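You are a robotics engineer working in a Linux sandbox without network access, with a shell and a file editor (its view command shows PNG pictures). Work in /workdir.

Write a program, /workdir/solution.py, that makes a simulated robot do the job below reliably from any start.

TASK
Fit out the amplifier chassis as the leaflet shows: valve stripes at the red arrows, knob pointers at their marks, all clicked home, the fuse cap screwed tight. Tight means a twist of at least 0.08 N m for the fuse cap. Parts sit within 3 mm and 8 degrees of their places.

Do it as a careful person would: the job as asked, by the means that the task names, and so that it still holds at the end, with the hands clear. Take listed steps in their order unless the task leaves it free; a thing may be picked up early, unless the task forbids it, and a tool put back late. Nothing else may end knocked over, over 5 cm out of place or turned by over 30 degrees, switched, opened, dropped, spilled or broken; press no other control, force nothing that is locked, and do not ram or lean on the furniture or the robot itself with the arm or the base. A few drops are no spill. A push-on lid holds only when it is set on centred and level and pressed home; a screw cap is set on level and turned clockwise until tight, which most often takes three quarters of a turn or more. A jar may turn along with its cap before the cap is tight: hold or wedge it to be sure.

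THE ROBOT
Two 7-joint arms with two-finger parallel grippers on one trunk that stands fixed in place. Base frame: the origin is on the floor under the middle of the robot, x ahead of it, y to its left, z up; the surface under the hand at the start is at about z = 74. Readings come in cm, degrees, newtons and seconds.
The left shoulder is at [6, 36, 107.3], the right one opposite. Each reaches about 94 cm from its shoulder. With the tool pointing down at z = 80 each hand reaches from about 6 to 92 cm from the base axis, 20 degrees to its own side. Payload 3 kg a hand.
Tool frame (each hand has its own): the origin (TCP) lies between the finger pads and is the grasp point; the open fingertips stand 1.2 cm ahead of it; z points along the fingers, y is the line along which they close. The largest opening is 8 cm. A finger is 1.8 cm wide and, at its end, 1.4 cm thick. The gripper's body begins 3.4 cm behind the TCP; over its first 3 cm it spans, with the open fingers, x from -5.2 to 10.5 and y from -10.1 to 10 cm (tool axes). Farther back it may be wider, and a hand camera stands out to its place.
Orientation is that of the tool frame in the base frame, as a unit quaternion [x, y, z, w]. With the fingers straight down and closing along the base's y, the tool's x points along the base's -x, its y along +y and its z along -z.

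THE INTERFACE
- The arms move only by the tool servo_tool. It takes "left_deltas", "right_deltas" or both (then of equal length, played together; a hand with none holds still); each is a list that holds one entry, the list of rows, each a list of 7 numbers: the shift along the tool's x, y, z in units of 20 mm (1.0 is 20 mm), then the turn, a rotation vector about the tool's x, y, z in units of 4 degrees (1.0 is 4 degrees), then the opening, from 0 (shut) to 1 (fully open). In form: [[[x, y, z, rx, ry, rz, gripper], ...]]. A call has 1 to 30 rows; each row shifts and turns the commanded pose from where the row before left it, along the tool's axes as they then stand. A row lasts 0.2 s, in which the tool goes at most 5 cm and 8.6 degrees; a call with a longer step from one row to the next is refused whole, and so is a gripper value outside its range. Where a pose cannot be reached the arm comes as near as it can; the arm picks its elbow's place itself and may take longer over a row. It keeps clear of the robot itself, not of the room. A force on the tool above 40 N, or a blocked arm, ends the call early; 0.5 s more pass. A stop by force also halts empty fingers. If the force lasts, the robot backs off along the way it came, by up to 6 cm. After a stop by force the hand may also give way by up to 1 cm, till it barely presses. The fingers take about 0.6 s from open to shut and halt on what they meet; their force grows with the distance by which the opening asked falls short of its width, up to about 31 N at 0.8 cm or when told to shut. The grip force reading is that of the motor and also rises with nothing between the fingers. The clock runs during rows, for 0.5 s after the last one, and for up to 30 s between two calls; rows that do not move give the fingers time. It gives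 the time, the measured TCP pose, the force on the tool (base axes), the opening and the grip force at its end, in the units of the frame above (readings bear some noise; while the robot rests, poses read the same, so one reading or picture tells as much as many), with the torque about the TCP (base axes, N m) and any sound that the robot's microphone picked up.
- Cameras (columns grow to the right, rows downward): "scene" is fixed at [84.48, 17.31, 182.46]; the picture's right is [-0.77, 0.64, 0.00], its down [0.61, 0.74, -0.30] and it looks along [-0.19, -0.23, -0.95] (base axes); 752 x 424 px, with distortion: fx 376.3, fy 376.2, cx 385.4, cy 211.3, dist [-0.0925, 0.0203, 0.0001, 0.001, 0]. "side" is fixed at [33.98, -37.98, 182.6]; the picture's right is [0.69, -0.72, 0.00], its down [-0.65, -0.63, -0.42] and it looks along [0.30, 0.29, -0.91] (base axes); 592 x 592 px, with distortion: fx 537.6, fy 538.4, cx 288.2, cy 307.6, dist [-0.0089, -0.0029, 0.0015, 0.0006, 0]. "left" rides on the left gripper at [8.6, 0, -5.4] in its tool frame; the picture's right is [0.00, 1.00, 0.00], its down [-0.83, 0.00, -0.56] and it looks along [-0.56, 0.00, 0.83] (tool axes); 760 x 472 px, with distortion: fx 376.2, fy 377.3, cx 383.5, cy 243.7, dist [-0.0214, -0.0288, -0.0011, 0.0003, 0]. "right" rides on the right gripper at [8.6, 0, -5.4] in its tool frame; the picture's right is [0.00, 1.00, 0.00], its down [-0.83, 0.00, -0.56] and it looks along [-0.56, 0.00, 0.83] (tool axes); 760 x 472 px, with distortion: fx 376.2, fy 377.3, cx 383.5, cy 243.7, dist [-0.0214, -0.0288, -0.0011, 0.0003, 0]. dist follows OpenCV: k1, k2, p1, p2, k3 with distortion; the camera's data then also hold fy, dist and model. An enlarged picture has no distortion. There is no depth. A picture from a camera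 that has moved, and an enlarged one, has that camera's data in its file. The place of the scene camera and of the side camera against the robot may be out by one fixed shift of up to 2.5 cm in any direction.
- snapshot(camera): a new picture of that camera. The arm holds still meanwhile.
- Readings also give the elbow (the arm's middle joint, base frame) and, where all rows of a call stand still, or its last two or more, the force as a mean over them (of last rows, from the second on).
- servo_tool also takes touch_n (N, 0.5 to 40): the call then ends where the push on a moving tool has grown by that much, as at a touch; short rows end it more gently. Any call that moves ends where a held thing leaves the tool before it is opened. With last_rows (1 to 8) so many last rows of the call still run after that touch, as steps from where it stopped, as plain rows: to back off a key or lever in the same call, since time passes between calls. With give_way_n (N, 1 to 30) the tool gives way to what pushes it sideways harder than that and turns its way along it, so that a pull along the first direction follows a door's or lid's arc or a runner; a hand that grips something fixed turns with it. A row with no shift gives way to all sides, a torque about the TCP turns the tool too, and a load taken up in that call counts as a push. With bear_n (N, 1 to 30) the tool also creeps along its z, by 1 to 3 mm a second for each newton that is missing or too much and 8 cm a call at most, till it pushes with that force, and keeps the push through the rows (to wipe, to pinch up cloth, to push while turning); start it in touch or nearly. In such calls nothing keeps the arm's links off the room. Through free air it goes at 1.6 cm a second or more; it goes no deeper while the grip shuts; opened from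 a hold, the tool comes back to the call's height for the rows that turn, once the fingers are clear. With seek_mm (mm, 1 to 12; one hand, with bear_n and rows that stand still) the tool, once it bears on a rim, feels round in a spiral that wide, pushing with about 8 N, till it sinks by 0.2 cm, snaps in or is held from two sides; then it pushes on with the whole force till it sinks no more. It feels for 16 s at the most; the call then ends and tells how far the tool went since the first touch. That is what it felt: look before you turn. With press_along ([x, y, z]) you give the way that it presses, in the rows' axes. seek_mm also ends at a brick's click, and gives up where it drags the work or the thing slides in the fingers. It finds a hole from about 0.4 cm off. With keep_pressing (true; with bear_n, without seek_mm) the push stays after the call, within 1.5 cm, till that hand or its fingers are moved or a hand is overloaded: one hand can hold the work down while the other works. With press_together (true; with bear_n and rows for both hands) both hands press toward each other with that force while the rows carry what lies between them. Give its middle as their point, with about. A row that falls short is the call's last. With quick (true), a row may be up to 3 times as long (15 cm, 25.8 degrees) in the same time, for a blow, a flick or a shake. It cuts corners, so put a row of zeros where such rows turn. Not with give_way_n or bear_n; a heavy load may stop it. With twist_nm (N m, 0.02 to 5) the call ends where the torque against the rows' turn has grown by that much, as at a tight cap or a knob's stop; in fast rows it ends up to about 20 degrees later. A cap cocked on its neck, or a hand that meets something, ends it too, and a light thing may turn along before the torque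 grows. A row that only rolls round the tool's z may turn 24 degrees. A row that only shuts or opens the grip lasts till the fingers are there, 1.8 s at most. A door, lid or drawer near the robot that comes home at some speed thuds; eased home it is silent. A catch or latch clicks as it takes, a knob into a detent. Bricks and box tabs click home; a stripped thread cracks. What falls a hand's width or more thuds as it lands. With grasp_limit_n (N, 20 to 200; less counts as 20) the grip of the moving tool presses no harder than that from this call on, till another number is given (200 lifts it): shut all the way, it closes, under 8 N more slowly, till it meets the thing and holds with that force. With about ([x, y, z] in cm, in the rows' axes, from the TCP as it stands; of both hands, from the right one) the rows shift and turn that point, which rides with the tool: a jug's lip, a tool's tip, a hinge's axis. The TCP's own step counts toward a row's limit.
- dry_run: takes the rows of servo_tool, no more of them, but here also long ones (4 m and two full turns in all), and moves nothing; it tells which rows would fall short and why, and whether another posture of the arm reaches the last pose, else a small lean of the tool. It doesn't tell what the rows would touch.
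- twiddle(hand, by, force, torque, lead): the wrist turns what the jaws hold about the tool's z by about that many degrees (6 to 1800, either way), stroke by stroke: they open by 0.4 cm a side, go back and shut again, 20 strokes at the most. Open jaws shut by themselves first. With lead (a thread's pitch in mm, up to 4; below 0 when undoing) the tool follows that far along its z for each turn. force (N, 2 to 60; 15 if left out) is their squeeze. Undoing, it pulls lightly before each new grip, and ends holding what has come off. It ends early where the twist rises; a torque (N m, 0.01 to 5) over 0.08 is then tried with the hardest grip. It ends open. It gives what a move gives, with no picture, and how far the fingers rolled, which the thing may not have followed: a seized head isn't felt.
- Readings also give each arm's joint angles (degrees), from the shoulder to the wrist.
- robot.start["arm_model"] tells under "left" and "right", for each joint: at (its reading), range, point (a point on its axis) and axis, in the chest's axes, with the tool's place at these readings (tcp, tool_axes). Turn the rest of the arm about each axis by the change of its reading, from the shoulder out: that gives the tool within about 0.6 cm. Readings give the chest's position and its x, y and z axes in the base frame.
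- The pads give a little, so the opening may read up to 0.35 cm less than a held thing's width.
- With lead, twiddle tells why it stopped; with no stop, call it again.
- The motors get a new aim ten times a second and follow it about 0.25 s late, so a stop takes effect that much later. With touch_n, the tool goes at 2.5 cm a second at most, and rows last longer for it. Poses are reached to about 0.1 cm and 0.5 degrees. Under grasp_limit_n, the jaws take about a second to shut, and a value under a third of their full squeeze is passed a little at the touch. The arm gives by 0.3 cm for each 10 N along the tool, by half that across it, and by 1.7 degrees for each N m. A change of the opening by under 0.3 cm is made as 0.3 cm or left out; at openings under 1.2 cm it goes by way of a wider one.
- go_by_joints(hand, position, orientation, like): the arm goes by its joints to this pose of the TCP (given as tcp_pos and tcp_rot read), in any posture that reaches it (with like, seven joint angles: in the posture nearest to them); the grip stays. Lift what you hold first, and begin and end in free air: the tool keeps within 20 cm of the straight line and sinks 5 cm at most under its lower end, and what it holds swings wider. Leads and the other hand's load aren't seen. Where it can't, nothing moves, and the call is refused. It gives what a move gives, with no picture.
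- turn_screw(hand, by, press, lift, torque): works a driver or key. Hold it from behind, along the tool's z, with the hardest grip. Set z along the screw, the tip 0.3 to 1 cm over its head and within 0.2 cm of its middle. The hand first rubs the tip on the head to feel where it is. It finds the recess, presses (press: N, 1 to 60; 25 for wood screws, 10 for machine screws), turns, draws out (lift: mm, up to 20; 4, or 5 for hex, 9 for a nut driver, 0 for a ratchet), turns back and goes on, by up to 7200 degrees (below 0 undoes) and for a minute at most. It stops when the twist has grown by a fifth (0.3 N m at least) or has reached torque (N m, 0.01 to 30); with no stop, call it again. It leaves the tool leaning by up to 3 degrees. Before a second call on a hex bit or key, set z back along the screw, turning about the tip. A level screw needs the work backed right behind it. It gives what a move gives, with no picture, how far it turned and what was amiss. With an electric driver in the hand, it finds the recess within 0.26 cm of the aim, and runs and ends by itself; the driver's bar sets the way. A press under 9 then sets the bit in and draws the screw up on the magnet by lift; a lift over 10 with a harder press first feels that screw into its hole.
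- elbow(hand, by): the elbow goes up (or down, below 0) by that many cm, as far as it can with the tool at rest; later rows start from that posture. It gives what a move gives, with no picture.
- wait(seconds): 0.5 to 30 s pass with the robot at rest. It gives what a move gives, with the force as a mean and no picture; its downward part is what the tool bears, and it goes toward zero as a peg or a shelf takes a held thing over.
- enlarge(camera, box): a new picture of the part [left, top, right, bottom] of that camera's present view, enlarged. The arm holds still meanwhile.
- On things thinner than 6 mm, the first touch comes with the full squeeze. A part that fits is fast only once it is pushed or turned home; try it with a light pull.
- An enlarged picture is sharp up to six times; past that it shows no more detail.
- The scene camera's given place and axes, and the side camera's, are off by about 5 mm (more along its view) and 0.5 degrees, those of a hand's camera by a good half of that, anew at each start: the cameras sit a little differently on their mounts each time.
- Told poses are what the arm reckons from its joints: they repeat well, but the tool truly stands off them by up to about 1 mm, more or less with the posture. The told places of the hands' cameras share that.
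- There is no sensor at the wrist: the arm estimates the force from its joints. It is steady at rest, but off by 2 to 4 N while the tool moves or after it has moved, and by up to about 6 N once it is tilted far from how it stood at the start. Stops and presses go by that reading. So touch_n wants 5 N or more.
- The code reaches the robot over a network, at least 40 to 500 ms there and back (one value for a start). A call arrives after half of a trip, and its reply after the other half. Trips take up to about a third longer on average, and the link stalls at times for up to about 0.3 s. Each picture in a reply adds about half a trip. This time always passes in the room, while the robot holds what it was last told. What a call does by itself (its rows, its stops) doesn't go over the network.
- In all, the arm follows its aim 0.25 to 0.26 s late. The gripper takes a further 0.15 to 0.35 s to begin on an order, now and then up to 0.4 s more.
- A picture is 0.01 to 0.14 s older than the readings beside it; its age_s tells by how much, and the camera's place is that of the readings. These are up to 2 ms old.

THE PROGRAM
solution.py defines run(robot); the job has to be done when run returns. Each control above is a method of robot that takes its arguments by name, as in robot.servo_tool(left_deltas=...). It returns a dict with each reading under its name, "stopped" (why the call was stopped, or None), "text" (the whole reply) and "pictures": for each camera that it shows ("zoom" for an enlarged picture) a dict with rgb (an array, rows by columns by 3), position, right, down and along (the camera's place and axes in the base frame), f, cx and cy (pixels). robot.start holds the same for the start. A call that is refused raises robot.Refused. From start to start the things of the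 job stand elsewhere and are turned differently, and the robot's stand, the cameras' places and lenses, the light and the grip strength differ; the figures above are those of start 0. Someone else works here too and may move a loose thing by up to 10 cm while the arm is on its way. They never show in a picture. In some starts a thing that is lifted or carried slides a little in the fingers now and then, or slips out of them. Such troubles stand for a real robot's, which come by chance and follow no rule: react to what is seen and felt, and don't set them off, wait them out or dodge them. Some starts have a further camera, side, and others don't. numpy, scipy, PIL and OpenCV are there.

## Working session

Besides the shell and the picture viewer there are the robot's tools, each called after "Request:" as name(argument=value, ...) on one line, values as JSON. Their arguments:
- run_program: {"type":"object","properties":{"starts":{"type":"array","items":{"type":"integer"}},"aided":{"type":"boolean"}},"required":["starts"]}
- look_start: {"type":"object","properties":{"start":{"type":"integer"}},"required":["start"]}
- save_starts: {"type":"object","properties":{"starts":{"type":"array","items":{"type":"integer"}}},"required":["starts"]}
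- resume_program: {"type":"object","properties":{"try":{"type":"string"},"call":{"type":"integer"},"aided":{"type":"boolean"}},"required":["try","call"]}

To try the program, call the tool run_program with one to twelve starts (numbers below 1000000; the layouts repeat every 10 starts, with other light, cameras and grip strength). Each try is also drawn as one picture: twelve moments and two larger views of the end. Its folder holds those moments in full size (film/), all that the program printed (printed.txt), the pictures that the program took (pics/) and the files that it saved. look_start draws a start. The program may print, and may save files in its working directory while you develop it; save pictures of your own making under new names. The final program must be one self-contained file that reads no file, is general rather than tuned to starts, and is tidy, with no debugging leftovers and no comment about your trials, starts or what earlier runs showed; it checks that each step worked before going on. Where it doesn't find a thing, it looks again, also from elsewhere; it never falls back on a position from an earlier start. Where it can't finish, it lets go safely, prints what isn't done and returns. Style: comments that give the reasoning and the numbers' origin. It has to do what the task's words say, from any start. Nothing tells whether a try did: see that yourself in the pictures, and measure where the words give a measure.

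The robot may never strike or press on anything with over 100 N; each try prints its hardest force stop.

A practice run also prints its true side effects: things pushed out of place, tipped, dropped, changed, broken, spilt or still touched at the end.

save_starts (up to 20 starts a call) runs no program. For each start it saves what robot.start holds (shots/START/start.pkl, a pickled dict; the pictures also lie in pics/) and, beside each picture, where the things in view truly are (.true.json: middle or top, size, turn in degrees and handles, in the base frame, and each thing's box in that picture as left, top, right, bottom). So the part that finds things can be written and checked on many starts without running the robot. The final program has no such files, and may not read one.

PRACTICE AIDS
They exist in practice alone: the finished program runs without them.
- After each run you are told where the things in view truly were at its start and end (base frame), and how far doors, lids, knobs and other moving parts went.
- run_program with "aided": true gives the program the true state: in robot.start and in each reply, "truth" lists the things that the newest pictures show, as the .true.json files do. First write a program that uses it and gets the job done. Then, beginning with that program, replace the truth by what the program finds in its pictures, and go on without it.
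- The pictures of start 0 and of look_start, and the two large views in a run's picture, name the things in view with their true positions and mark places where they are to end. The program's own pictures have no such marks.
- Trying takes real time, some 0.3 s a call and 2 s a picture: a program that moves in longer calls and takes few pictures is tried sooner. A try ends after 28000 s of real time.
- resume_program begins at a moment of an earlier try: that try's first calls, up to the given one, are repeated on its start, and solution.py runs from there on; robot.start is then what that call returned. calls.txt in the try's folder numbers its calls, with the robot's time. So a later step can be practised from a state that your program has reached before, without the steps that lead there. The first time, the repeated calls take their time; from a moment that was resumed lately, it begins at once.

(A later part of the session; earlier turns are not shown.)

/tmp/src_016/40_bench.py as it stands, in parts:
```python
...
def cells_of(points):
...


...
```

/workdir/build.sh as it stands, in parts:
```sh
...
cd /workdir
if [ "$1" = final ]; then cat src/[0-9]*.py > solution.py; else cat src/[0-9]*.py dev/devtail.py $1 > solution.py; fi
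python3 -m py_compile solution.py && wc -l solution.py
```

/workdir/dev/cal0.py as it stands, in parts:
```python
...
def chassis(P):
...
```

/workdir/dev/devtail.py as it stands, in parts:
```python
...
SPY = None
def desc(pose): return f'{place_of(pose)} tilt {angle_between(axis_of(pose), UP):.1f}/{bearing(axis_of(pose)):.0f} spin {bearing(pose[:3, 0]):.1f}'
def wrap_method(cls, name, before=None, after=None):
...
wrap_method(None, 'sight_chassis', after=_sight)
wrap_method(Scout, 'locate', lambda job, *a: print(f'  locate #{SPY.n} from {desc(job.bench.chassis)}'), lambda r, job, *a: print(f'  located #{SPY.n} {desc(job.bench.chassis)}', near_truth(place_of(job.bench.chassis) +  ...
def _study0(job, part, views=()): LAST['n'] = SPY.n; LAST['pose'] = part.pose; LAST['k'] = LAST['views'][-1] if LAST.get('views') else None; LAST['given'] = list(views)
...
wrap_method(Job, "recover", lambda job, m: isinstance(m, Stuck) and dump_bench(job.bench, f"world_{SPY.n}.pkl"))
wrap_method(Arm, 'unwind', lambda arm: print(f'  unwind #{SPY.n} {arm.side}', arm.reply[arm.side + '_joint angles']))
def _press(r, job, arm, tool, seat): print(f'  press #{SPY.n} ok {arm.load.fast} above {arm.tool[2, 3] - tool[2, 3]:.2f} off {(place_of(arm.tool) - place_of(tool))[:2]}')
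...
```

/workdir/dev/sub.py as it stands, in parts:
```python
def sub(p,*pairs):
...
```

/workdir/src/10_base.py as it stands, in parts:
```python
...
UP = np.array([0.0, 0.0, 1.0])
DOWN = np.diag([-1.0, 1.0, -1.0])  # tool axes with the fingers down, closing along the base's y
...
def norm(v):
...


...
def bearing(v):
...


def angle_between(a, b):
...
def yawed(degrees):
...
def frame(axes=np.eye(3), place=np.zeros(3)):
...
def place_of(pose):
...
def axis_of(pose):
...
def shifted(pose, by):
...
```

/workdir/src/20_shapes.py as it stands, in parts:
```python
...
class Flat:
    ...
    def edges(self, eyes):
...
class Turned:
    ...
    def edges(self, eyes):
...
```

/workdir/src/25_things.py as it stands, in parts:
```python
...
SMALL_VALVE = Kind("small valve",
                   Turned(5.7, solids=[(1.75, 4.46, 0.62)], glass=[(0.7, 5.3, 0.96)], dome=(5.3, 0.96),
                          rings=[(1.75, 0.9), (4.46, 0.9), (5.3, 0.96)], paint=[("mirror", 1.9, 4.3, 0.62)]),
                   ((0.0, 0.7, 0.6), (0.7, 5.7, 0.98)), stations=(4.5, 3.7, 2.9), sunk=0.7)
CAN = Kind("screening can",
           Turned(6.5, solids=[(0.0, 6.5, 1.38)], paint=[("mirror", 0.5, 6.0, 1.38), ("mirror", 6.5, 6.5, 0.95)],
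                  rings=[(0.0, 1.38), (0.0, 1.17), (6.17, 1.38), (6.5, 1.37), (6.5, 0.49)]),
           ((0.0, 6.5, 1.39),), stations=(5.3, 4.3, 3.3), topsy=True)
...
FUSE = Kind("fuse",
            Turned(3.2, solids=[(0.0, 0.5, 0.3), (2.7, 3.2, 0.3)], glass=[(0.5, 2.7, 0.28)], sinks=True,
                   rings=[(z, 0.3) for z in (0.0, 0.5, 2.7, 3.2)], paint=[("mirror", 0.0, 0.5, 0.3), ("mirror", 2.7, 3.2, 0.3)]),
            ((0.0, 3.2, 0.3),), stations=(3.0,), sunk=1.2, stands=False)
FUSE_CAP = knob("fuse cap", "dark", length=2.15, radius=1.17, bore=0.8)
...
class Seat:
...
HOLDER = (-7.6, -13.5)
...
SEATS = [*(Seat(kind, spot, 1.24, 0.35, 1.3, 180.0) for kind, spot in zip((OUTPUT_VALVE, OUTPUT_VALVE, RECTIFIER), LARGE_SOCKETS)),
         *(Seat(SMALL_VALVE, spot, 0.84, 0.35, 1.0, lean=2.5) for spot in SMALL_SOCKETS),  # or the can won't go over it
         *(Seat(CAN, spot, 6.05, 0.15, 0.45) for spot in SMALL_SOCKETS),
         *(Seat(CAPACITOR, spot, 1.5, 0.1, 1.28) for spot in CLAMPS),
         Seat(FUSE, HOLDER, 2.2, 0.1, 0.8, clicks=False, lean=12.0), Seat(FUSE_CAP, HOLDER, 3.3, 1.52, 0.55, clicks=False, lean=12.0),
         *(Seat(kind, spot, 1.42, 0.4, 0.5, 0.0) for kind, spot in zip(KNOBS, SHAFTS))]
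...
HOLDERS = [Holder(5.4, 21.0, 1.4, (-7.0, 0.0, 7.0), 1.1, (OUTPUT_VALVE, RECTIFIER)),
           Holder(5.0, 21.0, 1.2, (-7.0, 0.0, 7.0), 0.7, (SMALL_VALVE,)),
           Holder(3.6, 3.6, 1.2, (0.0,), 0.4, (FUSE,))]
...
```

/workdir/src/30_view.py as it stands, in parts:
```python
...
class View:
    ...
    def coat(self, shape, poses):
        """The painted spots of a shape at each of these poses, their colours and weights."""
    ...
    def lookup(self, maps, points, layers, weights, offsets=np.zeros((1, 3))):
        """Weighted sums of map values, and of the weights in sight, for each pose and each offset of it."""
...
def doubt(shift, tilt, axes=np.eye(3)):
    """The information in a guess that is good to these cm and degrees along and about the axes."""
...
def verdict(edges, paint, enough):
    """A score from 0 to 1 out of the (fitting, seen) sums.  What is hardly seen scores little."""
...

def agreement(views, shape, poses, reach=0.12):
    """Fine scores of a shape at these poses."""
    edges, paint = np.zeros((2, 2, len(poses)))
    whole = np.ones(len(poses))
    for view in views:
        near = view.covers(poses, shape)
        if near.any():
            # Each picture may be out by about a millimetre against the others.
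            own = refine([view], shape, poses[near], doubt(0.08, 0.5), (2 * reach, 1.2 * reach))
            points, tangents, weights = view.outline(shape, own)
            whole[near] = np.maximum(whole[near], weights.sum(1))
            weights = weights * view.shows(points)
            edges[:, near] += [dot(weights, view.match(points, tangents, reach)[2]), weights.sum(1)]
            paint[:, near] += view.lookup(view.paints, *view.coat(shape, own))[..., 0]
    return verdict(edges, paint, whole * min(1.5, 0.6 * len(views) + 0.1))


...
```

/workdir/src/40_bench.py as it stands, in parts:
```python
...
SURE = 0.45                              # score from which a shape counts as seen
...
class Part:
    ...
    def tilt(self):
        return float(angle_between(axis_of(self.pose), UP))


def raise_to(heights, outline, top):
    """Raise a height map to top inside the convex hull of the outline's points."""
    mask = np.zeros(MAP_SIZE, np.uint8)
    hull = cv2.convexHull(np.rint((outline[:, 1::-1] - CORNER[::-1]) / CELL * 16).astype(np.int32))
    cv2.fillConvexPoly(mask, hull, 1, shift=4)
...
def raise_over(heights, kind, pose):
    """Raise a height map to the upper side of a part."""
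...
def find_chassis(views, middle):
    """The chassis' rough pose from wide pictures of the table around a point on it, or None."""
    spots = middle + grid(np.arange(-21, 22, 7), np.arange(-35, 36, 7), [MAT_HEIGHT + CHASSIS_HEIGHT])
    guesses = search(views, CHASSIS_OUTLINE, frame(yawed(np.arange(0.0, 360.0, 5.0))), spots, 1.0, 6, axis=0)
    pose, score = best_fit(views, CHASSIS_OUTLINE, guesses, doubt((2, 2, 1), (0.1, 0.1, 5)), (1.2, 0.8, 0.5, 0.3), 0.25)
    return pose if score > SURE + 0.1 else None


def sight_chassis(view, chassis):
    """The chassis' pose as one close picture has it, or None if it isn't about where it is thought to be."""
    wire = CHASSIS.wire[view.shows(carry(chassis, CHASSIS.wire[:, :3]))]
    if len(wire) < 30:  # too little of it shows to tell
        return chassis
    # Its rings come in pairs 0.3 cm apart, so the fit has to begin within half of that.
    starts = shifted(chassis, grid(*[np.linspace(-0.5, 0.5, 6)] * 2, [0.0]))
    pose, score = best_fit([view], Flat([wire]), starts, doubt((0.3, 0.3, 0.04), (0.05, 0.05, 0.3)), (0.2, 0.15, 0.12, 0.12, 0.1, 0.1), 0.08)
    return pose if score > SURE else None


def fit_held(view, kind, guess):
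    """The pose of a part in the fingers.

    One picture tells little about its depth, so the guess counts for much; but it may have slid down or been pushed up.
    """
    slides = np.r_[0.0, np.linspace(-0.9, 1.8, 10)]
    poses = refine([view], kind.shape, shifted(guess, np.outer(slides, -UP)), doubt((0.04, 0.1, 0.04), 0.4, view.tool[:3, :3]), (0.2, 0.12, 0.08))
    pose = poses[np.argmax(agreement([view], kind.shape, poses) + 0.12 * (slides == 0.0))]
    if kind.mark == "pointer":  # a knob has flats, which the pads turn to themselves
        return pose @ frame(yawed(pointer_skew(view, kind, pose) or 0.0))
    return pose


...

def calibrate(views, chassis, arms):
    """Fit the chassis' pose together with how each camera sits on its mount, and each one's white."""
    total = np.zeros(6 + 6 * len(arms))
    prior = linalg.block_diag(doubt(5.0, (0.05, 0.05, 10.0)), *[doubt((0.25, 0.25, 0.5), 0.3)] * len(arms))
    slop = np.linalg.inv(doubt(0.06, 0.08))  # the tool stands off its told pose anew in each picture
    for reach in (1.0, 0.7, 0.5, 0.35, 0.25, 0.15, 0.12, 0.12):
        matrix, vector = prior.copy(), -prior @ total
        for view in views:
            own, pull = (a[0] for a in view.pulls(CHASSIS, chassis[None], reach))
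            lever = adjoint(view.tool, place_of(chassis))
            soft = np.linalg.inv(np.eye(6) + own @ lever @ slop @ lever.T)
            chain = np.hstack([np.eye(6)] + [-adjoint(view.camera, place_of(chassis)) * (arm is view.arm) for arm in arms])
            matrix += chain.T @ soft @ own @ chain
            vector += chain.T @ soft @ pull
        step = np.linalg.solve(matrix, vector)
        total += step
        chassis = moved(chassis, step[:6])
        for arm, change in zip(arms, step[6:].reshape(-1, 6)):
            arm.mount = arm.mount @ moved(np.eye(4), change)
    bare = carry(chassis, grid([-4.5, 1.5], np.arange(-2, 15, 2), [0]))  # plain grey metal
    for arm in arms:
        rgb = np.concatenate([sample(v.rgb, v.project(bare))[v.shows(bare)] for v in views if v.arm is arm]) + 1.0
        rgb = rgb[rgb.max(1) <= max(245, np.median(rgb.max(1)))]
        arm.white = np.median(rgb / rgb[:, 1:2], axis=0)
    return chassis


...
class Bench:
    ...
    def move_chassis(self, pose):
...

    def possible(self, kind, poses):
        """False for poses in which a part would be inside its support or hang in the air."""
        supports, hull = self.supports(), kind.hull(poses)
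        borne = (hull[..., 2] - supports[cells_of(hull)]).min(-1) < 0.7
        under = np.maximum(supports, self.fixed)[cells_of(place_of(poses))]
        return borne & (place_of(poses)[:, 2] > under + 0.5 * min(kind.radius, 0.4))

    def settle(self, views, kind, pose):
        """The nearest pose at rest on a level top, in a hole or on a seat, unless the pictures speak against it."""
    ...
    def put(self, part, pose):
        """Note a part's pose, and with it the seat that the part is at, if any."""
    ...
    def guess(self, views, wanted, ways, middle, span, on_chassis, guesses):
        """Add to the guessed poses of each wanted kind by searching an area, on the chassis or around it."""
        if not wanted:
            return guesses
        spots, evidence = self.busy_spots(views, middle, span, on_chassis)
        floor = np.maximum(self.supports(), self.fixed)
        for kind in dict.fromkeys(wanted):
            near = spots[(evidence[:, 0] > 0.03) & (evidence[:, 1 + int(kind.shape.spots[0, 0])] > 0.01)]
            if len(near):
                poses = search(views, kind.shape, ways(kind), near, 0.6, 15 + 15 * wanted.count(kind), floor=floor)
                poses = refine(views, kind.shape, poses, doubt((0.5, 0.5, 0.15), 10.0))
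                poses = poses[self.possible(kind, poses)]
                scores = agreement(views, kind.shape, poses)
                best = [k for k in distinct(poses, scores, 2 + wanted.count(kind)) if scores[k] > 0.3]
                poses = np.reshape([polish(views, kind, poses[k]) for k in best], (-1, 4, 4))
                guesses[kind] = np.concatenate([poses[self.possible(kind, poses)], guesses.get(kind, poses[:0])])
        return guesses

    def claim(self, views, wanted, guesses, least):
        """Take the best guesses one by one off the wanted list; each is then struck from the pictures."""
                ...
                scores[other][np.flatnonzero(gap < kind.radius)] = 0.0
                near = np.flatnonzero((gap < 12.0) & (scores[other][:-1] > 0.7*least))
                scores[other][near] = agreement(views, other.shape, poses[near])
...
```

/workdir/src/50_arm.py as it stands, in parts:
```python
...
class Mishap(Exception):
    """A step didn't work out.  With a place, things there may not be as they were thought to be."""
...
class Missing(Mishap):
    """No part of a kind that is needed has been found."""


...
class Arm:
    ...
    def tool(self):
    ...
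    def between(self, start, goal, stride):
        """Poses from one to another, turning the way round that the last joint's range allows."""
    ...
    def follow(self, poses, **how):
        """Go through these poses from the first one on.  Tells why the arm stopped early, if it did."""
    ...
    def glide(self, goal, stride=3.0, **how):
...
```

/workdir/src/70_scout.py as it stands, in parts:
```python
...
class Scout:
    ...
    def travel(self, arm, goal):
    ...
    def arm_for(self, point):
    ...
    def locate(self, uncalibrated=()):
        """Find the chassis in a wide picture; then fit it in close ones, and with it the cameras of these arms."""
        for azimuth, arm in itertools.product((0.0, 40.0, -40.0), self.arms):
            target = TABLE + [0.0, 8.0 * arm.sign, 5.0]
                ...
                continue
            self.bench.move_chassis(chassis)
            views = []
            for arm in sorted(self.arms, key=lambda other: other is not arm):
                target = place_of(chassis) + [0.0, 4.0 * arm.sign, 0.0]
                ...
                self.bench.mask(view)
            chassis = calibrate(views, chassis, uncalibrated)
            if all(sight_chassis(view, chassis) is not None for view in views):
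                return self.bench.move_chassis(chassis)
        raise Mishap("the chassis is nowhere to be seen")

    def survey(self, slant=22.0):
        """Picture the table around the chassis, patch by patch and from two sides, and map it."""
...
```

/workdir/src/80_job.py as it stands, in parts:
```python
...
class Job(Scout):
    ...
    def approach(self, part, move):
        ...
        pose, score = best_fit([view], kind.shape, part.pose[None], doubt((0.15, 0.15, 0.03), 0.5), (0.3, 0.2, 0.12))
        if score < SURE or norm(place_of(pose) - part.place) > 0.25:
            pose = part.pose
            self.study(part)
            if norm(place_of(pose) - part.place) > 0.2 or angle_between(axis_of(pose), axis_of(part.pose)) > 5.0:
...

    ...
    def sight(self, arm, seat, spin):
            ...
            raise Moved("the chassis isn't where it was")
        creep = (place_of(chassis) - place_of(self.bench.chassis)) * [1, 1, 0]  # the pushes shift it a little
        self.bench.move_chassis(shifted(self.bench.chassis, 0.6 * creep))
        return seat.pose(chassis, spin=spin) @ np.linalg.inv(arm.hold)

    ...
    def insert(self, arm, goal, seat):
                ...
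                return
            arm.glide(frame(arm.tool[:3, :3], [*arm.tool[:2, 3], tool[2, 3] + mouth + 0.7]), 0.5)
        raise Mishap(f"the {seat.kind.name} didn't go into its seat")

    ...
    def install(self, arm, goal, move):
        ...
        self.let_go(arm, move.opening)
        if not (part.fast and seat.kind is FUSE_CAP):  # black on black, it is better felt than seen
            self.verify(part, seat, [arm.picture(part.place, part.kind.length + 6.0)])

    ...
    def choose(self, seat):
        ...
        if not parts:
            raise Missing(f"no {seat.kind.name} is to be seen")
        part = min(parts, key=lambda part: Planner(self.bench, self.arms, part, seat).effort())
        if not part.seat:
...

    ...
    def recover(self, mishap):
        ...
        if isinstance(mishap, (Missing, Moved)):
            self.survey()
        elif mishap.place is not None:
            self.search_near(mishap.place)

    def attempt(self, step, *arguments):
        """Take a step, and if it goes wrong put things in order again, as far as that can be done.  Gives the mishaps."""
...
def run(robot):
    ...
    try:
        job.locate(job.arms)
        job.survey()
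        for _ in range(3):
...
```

View /workdir/pics/a.png

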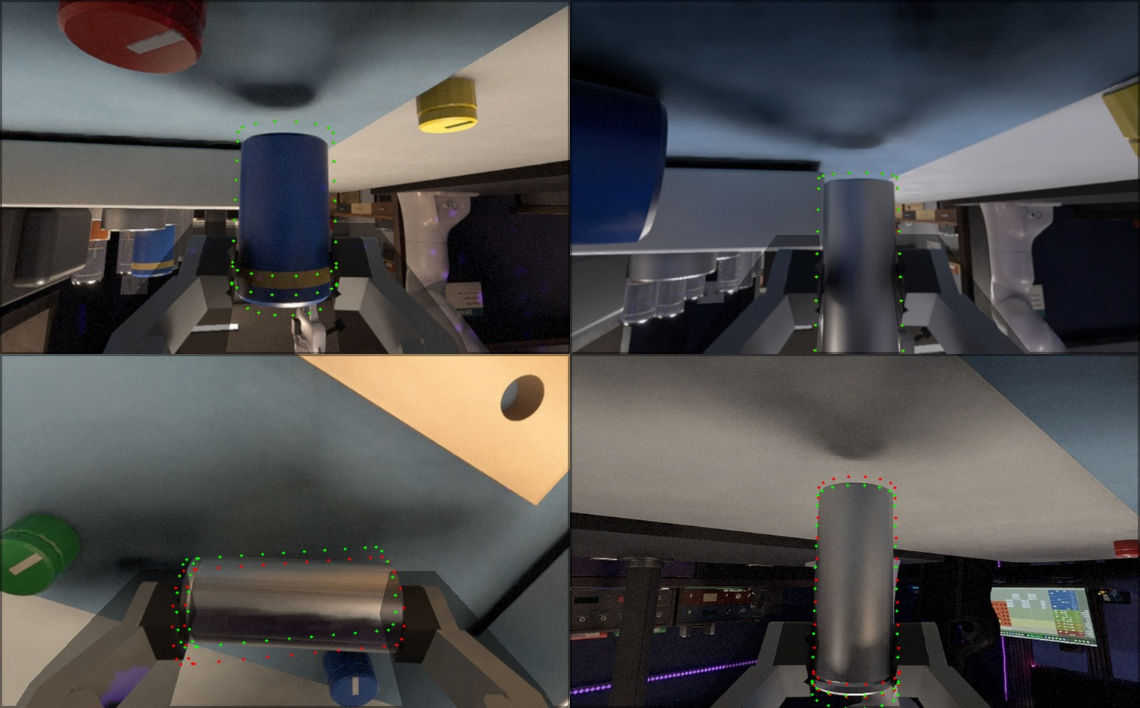

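```bash
cd /workdir && cat > /tmp/e9.py <<'EOF'
exec(open('/workdir/dev/sub.py').read())
V='src/30_view.py'
sub(V,('''def agreement(views, shape, poses, reach=0.12):
    """Fine scores of a shape at these poses."""
''','''def agreement(views, shape, poses, reach=0.12, bonus=0.0):
    """Fine scores of a shape at these poses, with a bonus for each edge point more that fits than doesn't."""
'''),
("""            paint[:, near] += view.lookup(view.paints, *view.coat(shape, own))[..., 0]
    return verdict(edges, paint, whole * min(1.5, 0.6 * len(views) + 0.1))
""","""            paint[:, near] += view.lookup(view.paints, *view.coat(shape, own))[..., 0]
    return verdict(edges, paint, whole * min(1.5, 0.6 * len(views) + 0.1)) + bonus * (2 * edges[0] - edges[1])
"""))
B='src/40_bench.py'
sub(B,("doubt((2, 2, 1), (0.1, 0.1, 5))","doubt((2, 2, 1), (0.002, 0.002, 5))"),
("doubt((0.3, 0.3, 0.04), (0.05, 0.05, 0.3))","doubt((0.3, 0.3, 0.04), (0.002, 0.002, 0.5))"),
("""    pose = poses[np.argmax(agreement([view], kind.shape, poses) + 0.12 * (slides == 0.0))]
""","""    scores = agreement([view], kind.shape, poses)
    pose = poses[scores.argmax() if scores.max() > max(scores[0], SURE) + 0.15 else 0]
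"""),
('''def calibrate(views, chassis, arms):
    """Fit the chassis' pose together with how each camera sits on its mount, and each one's white."""
    total = np.zeros(6 + 6 * len(arms))
    prior = linalg.block_diag(doubt(5.0, (0.05, 0.05, 10.0)), *[doubt((0.25, 0.25, 0.5), 0.3)] * len(arms))
''','''def calibrate(views, chassis, arms, height_doubt):
    """Fit the chassis' pose together with how these arms' cameras sit on their mounts, and each one's white."""
    for arm in arms:
        arm.mount = np.eye(4)
    total = np.zeros(6 + 6 * len(arms))
    prior = linalg.block_diag(doubt((5.0, 5.0, height_doubt), (0.002, 0.002, 10.0)), *[doubt((0.25, 0.25, 0.5), 0.3)] * len(arms))
'''),
('''    def possible(self, kind, poses):
        """False for poses in which a part would be inside its support or hang in the air."""
        supports, hull = self.supports(), kind.hull(poses)
        borne = (hull[..., 2] - supports[cells_of(hull)]).min(-1) < 0.7
        under = np.maximum(supports, self.fixed)[cells_of(place_of(poses))]
        return borne & (place_of(poses)[:, 2] > under + 0.5 * min(kind.radius, 0.4))
''','''    def possible(self, kind, poses, itself=None):
        """False for poses in which a part would hang in the air, or be inside its support or another part."""
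        supports, hull = self.supports(), kind.hull(poses)
        borne = (hull[..., 2] - supports[cells_of(hull)]).min(-1) < 0.7
        under = np.maximum(supports, self.fixed)
        for other in self.parts:
            if other is not itself and (kind, other.kind) != (CAN, SMALL_VALVE):
                raise_over(under, other.kind, other.pose)
        return borne & (place_of(poses)[:, 2] > under[cells_of(place_of(poses))] + 0.5 * min(kind.radius, 0.4))
'''),
("0.7*least","0.7 * least"))
S='src/70_scout.py'
sub(S,('''        """Find the chassis in a wide picture; then fit it in close ones, and with it the cameras of these arms."""
''','''        """Find the chassis in a wide picture; then fit it in close ones, and with it these arms' cameras.  Gives those."""
'''),
("""            self.bench.move_chassis(chassis)
            views = []
""","""            if not uncalibrated:  # its height is known by then
                chassis[2, 3] = self.bench.chassis[2, 3]
            self.bench.move_chassis(chassis)
            views = []
"""),
("""            chassis = calibrate(views, chassis, uncalibrated)
            if all(sight_chassis(view, chassis) is not None for view in views):
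                return self.bench.move_chassis(chassis)
        raise Mishap("the chassis is nowhere to be seen")
""",'''            chassis = calibrate(views, chassis, uncalibrated, 5.0 if uncalibrated else 0.002)
            if all(sight_chassis(view, chassis) is not None for view in views):
                self.bench.move_chassis(chassis)
                return views
        raise Mishap("the chassis is nowhere to be seen")

    def set_up(self):
        """Calibrate the cameras on the chassis.  Pictures leave its height in doubt by 0.3 cm, so that is felt."""
        views = self.locate(self.arms)
        spot = self.bench.chassis @ frame(DOWN, [-3.9, 3.5, 1.24])  # the fingertips on bare metal, 0.8 cm from any socket
        arm = self.arm_for(place_of(spot))
        arm.aperture = 0.0
        self.travel(arm, shifted(spot, 1.0 * UP))
        arm.glide(shifted(spot, -0.8 * UP), 0.085, touch_n=5.0)
        pressed = shifted(arm.tool, -0.5 * UP)  # after a touch the hand gives way; this bears on again with 5 to 10 N
        arm.glide(pressed, 0.1)
        error = arm.tool[2, 3] - spot[2, 3]
        arm.follow(arm.between(pressed, shifted(spot, 4.0 * UP), 1.0))
        arm.aperture = 8.0
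        if abs(error) < 0.6:
            self.bench.move_chassis(calibrate(views, shifted(self.bench.chassis, error * UP), self.arms, 0.002))
'''),
("""            scores = agreement(views, kind.shape, poses)
            sure = scores.max() > SURE and (part.seat or self.bench.possible(kind, poses)[scores.argmax()])
            if sure:
                self.bench.put(part, self.bench.settle(views, kind, poses[scores.argmax()]))
                if len(flips) > 1 and np.ptp(scores) < 0.06 or count == 2 and scores.max() < SURE + 0.25:
""","""            merits = agreement(views, kind.shape, poses, bonus=1 / 300)  # the wrong way round it leaves a bore unexplained
            pose = poses[merits.argmax()]
            score = agreement(views, kind.shape, pose[None])[0]
            sure = score > SURE and (part.seat or self.bench.possible(kind, pose[None], part)[0])
            if sure:
                self.bench.put(part, self.bench.settle(views, kind, pose))
                if len(flips) > 1 and np.ptp(merits) < 0.11 or count == 2 and score < SURE + 0.25:
"""))
sub('src/25_things.py',("Seat(FUSE, HOLDER, 2.2, 0.1, 0.8, clicks=False, lean=12.0), Seat(FUSE_CAP, HOLDER, 3.3, 1.52, 0.55, clicks=False, lean=12.0),",
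"Seat(FUSE, HOLDER, 2.2, 0.1, 1.2, clicks=False, lean=12.0), Seat(FUSE_CAP, HOLDER, 3.3, 1.52, 0.58, clicks=False, lean=12.0),"))
J='src/80_job.py'
sub(J,("""        if score < SURE or norm(place_of(pose) - part.place) > 0.25:
            pose = part.pose
""","""        if part.hides:
            pose = part.pose
        elif score < SURE or norm(place_of(pose) - part.place) > 0.25:
            pose = part.pose
"""),
("""        creep = (place_of(chassis) - place_of(self.bench.chassis)) * [1, 1, 0]  # the pushes shift it a little
        self.bench.move_chassis(shifted(self.bench.chassis, 0.6 * creep))
""","""        creep = np.linalg.inv(self.bench.chassis) @ chassis  # the pushes shift it a little
        self.bench.move_chassis(self.bench.chassis @ frame(yawed(0.5 * bearing(creep[:3, 0])), place_of(creep) * [0.5, 0.5, 0.0]))
"""),
("""            arm.glide(frame(arm.tool[:3, :3], [*arm.tool[:2, 3], tool[2, 3] + mouth + 0.7]), 0.5)
""","""            clear = frame(arm.tool[:3, :3], [*arm.tool[:2, 3], tool[2, 3] + mouth + 0.7])
            if seat.kind is not FUSE_CAP:
                arm.glide(clear, 0.5)
            elif arm.glide(clear, 0.2, touch_n=10.0):  # a cap that resists has caught its thread
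                return
"""),
("""        if not (part.fast and seat.kind is FUSE_CAP):  # black on black, it is better felt than seen
""","""        if not part.hides:
"""),
("""            raise Missing(f"no {seat.kind.name} is to be seen")
""","""            raise Missing(seat)
"""),
("""            self.survey()
        elif mishap.place is not None:
""","""            self.survey()
            if isinstance(mishap, Missing) and mishap.seat.kind is FUSE_CAP and all(part.kind is not FUSE_CAP for part in self.bench.parts):
                self.bench.parts.append(Part(FUSE_CAP, mishap.seat.pose(self.bench.chassis), mishap.seat))  # feel for it there
        elif mishap.place is not None:
"""),
("        job.locate(job.arms)\n","        job.set_up()\n"))
sub(B,('''        return float(angle_between(axis_of(self.pose), UP))
''','''        return float(angle_between(axis_of(self.pose), UP))

    @property
    def hides(self):
        """On its holder the cap is black on black, and better felt than seen."""
        return self.kind is FUSE_CAP and self.seat is not None
'''))
sub('src/50_arm.py',('''    """No part of a kind that is needed has been found."""
''','''    """No part has been found for a seat."""

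    def __init__(self, seat):
        super().__init__(f"no {seat.kind.name} is to be seen")
        self.seat = seat
'''))
D='dev/devtail.py'
sub(D,("wrap_method(Scout, 'locate',","wrap_method(Scout, 'set_up', after=lambda r, job: print(f'  set up #{SPY.n} {desc(job.bench.chassis)}', [place_of(a.mount) for a in job.arms], [np.degrees(Rotation.from_matrix(a.mount[:3, :3]).as_rotvec()) for a in job.arms]))\nwrap_method(Scout, 'locate',"),
("wrap_method(Arm, 'unwind',","""def dump_job(job, seat):
    import zlib
    b = job.bench
    st = (b.chassis, [(p.kind.name, p.pose, SEATS.index(p.seat) if p.seat else None, p.fast, p.marked) for p in b.parts], b.ground, b.fixed, b.bare,
          [(HOLDERS.index(h), p) for h, p in b.holders], b.leaflet, [(a.mount, a.white, a.aperture) for a in job.arms], b.failures)
    open(f's{SPY.n:04d}_{SEATS.index(seat)}.z', 'wb').write(zlib.compress(pickle.dumps(st)))
wrap_method(Job, 'advance', dump_job)
wrap_method(Arm, 'unwind',"""))
EOF
python3 /tmp/e9.py; sed -n '/def install/,/def verify/p' src/80_job.py; ./build.sh
```

```text
    def install(self, arm, goal, move):
        part, seat = arm.load, move.seat
        if part.seat:  # it may only have to be turned, set upright or pressed
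            tool = goal @ np.linalg.inv(arm.hold)
            arm.glide(frame(tool[:3, :3], [*tool[:2, 3], arm.tool[2, 3]]), 0.5)
            self.press(arm, tool, seat)
            if not part.fast:
                self.lift(arm, move.opening)
        if not part.fast:
            self.insert(arm, goal, seat)
        if seat.kind is FUSE_CAP:
            part.fast = self.screw_on(arm)
        self.let_go(arm, move.opening)
        if not part.hides:
            self.verify(part, seat, [arm.picture(part.place, part.kind.length + 6.0)])

    def verify(self, part, seat, views=()):
2209 solution.py
```

```bash
cd /workdir && ls && wc -l src/*.py dev/devtail.py solution.py && cat dev/devtail.py && cat build.sh
```

```text
__pycache__
build.sh
dev
keep
pics
runs
shots
solution.py
src
start0
tools_show.py
   109 src/10_base.py
   126 src/20_shapes.py
   156 src/25_things.py
   240 src/30_view.py
   458 src/40_bench.py
   215 src/50_arm.py
   312 src/60_plan.py
   162 src/70_scout.py
   309 src/80_job.py
   122 dev/devtail.py
  2209 solution.py
  4418 total


# ================= DEV =================
import time, pickle, traceback, os
np.set_printoptions(precision=2, suppress=True, linewidth=220)
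class Spy:
    def __init__(s, robot): s.r = robot; s.start = robot.start; s.Refused = robot.Refused; s.n = 0; s.clock = 0; s.truth = robot.start.get('truth')
    def __getattr__(s, name):
        f = getattr(s.r, name)
        def call(**kw):
            r = f(**kw); s.n += 1; s.clock = r.get('clock', s.clock); s.truth = r.get('truth') or s.truth
            if name not in ('enlarge', 'snapshot'):
                side = kw.get('hand') or ('left' if 'left_deltas' in kw else 'right')
                extra = [l[:200] for l in r['text'].split('\n') if l and not l.startswith(('left_', 'right_', 'chest', 'clock', 'left joints', 'right joints'))]
                how = {k: v for k, v in kw.items() if 'deltas' not in k and k != 'press_along'}
                if extra or how or VERBOSE: print(f'    #{s.n} t={s.clock:.0f} {side[0]} {how or ""} p={r[side + "_tcp_pos"]} F={r[side + "_ft_force"]} o={r[side + "_opening"]} g={r[side + "_grip_force"]}', *extra, flush=True)
            return r
        return call
VERBOSE = False
SPY = None
def desc(pose): return f'{place_of(pose)} tilt {angle_between(axis_of(pose), UP):.1f}/{bearing(axis_of(pose)):.0f} spin {bearing(pose[:3, 0]):.1f}'
def wrap_method(cls, name, before=None, after=None):
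    f = getattr(cls, name) if cls else globals()[name]
    def g(*a, **k):
        if before: before(*a, **k)
        r = f(*a, **k)
        if after: after(r, *a, **k)
        return r
    setattr(cls, name, g) if cls else globals().__setitem__(name, g)
def overlay(v, items, name):
    im = np.ascontiguousarray((255 * (v.rgb[:, :, ::-1] / 255.) ** 0.8).astype(np.uint8)); im[v.clear == 0] = im[v.clear == 0] * 0.6
    for shape, pose, c in items:
        X, T, w = v.outline(shape, pose[None])
        for u in v.project(X[0][w[0] > 0]):
            if abs(u).max() < 3000: cv2.circle(im, (int(u[0] * 16), int(u[1] * 16)), 22, c, -1, cv2.LINE_AA, 4)
    cv2.imwrite(f'o{SPY.n:04d}_{name}.jpg', im)
def near_truth(place):
    t = min(SPY.truth or [], key=lambda t: norm(place - t['centre']), default=None)
    return f"| truth {t['name']} {t['centre']} tilt {t.get('tilt')} yaw {t.get('yaw')}" if t and norm(place - t['centre']) < 2 else ''
LAST = {}
def _pic(v, arm, *a): LAST['view'] = v; LAST.setdefault('views', []).append(v); del LAST['views'][:-7]
wrap_method(Arm, 'picture', after=_pic)
def keep(v, name, **more):
    pickle.dump(dict(side=v.arm.side, tool=v.tool, mount=v.arm.mount, white=v.arm.white, told=v.told, f=v.f, centre=v.centre, scale=v.scale, opening=v.arm.opening, n=SPY.n, truth=SPY.truth, **more), open(f'k{SPY.n:04d}_{name}.pkl', 'wb'))
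def _held(pose, view, kind, guess):
    sc = agreement([view], kind.shape, pose[None])[0]
    d = np.linalg.inv(view.tool) @ pose; g = np.linalg.inv(view.tool) @ guess
    print(f'  held #{SPY.n} score {sc:.2f} shift {place_of(d) - place_of(g)} spin {wrap(bearing((np.linalg.inv(guess) @ pose)[:3, 0])):.1f} at {place_of(pose)}', near_truth(place_of(pose)))
    overlay(view, [(kind.shape, guess, (0, 0, 255)), (kind.shape, pose, (0, 255, 0))], 'held')
    keep(view, 'held', kind=kind.name, guess=guess)
wrap_method(None, 'fit_held', after=_held)
def _sight(pose, view, ch):
    wire = CHASSIS.wire[view.shows(carry(ch, CHASSIS.wire[:, :3]))]
    print(f'  chassis #{SPY.n} n {len(wire)}', None if pose is None else (place_of(pose) - place_of(ch), round(float(agreement([view], Flat([wire]), pose[None])[0]), 2) if len(wire) else 0))
    if pose is None: overlay(view, [(CHASSIS, ch, (0, 0, 255))], 'chassis')
wrap_method(None, 'sight_chassis', after=_sight)
wrap_method(Scout, 'set_up', after=lambda r, job: print(f'  set up #{SPY.n} {desc(job.bench.chassis)}', [place_of(a.mount) for a in job.arms], [np.degrees(Rotation.from_matrix(a.mount[:3, :3]).as_rotvec()) for a in job.arms]))
wrap_method(Scout, 'locate', lambda job, *a: print(f'  locate #{SPY.n} from {desc(job.bench.chassis)}'), lambda r, job, *a: print(f'  located #{SPY.n} {desc(job.bench.chassis)}', near_truth(place_of(job.bench.chassis) + 0.8 * UP)))
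def _study0(job, part, views=()): LAST['n'] = SPY.n; LAST['pose'] = part.pose; LAST['k'] = LAST['views'][-1] if LAST.get('views') else None; LAST['given'] = list(views)
def _study(r, job, part, views=()):
    V = LAST['views']; V = LAST['given'] + V[(V.index(LAST['k']) + 1 if LAST['k'] in V else 0):]
    sc, fl = agreement(V, part.kind.shape, np.array([part.pose, part.pose @ frame(turn([180.0, 0, 0]))]))
    print(f'  study #{LAST["n"]}-{SPY.n} {part.kind.name} views {len(V)} score {sc:.2f}{f"/{fl:.2f}" if part.kind.topsy else ""} {desc(part.pose)} marked {part.marked} moved {part.place - place_of(LAST["pose"])}',
          f'off seat {part.place - place_of(part.seat.pose(job.bench.chassis))}' if part.seat else '', near_truth(part.place))
    if sc < 0.6:
        for i, v in enumerate(V): overlay(v, [(part.kind.shape, part.pose, (0, 255, 0))], f'study{i}')
wrap_method(Scout, 'study', _study0, _study)
def _appr(job, part, m):
    lean = lambda T: angle_between(axis_of(T), -UP)
    print(f'  move #{SPY.n} {m.arm.side} cost {m.cost:.1f} lean {lean(m.start):.0f}/{lean(m.end):.0f} w {m.width:.1f} op {m.opening:.1f} from {place_of(m.start)} to {place_of(m.end)}', 'SEAT' if m.seat else '')
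wrap_method(Job, 'approach', _appr, lambda *a: _ref(*a))
wrap_method(Job, 'shove', _appr)
_bf = best_fit
def best_fit(views, shape, guesses, prior, reaches, tolerance=0.12):
    r = _bf(views, shape, guesses, prior, reaches, tolerance)
    if shape is CHASSIS_OUTLINE: print(f'  outline #{SPY.n} score {r[1]:.2f} {desc(r[0])}')
    if reaches == (0.3, 0.2, 0.12) and len(views) == 1:
        print(f'  hover #{SPY.n} score {r[1]:.2f} shift {place_of(r[0]) - place_of(guesses[0])}')
        if r[1] < 0.6: overlay(views[0], [(shape, r[0], (0, 255, 0))], 'hover')
    return r
class Abort(Exception): pass
def _fitted(r, job, seat):
    LAST['job'] = job
    if not job.is_done(seat):
        LAST['failed'] = LAST.get('failed', 0) + 1; print('SEAT FAILED', SEATS.index(seat))
        if LAST['failed'] > ABORT[0]: raise Abort
def _rec(job, m):
    LAST['job'] = job; LAST['troubles'] = LAST.get('troubles', 0) + 1
    if LAST['troubles'] > ABORT[1] or time.time() - T0 > ABORT[2]: raise Abort
ABORT = [1, 14, 4200]
wrap_method(Job, 'recover', _rec)
def dump_bench(b, name): pickle.dump((b.chassis, [(p.kind.name, p.pose) for p in b.parts], b.ground, b.fixed, b.bare, [(HOLDERS.index(h), p) for h, p in b.holders], b.leaflet), open(name, "wb"))
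wrap_method(Job, "recover", lambda job, m: isinstance(m, Stuck) and dump_bench(job.bench, f"world_{SPY.n}.pkl"))
def dump_job(job, seat):
    import zlib
    b = job.bench
    st = (b.chassis, [(p.kind.name, p.pose, SEATS.index(p.seat) if p.seat else None, p.fast, p.marked) for p in b.parts], b.ground, b.fixed, b.bare,
          [(HOLDERS.index(h), p) for h, p in b.holders], b.leaflet, [(a.mount, a.white, a.aperture) for a in job.arms], b.failures)
    open(f's{SPY.n:04d}_{SEATS.index(seat)}.z', 'wb').write(zlib.compress(pickle.dumps(st)))
wrap_method(Job, 'advance', dump_job)
wrap_method(Arm, 'unwind', lambda arm: print(f'  unwind #{SPY.n} {arm.side}', arm.reply[arm.side + '_joint angles']))
def _press(r, job, arm, tool, seat): print(f'  press #{SPY.n} ok {arm.load.fast} above {arm.tool[2, 3] - tool[2, 3]:.2f} off {(place_of(arm.tool) - place_of(tool))[:2]}')
wrap_method(Job, 'press', after=_press)
def _ref(r, job, part, m):
    print(f'  gripped #{SPY.n} o={m.arm.opening} hold {place_of(m.arm.hold)}')
wrap_method(Job, 'fit', lambda job, seat: job.is_done(seat) or print(f'=== {SEATS.index(seat)} {seat.kind.name} #{SPY.n} t={SPY.clock:.0f} real={time.time() - T0:.0f}', flush=True),
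            _fitted)
def _anew(r, b, *a):
    print(f'found {len(b.parts)} #{SPY.n} t={SPY.clock:.0f} real={time.time() - T0:.0f} chassis {desc(b.chassis)} holders {len(b.holders)}')
    for p in b.parts:
        if not p.seat: print('     ', p.kind.name, desc(p.pose), near_truth(p.place))
wrap_method(Bench, 'find_anew', after=_anew)
RESULT = []
_run = run
def run(robot):
    global SPY, T0
    SPY, T0 = Spy(robot), time.time()
    try: (globals().get('experiment') or _run)(SPY)
    except Abort: print('ABORTED')
    except Exception: print(traceback.format_exc())
    job = LAST.get('job')
    print('RESULT', job and ''.join('+' if job.is_done(s) else '-' for s in SEATS), 'troubles', LAST.get('troubles', 0), f't={SPY.clock:.0f} real={time.time() - T0:.0f} calls={SPY.n}')
#!/bin/bash
# build.sh [final | experiment file]
cd /workdir
if [ "$1" = final ]; then cat src/[0-9]*.py > solution.py; else cat src/[0-9]*.py dev/devtail.py $1 > solution.py; fi
python3 -m py_compile solution.py && wc -l solution.py
```

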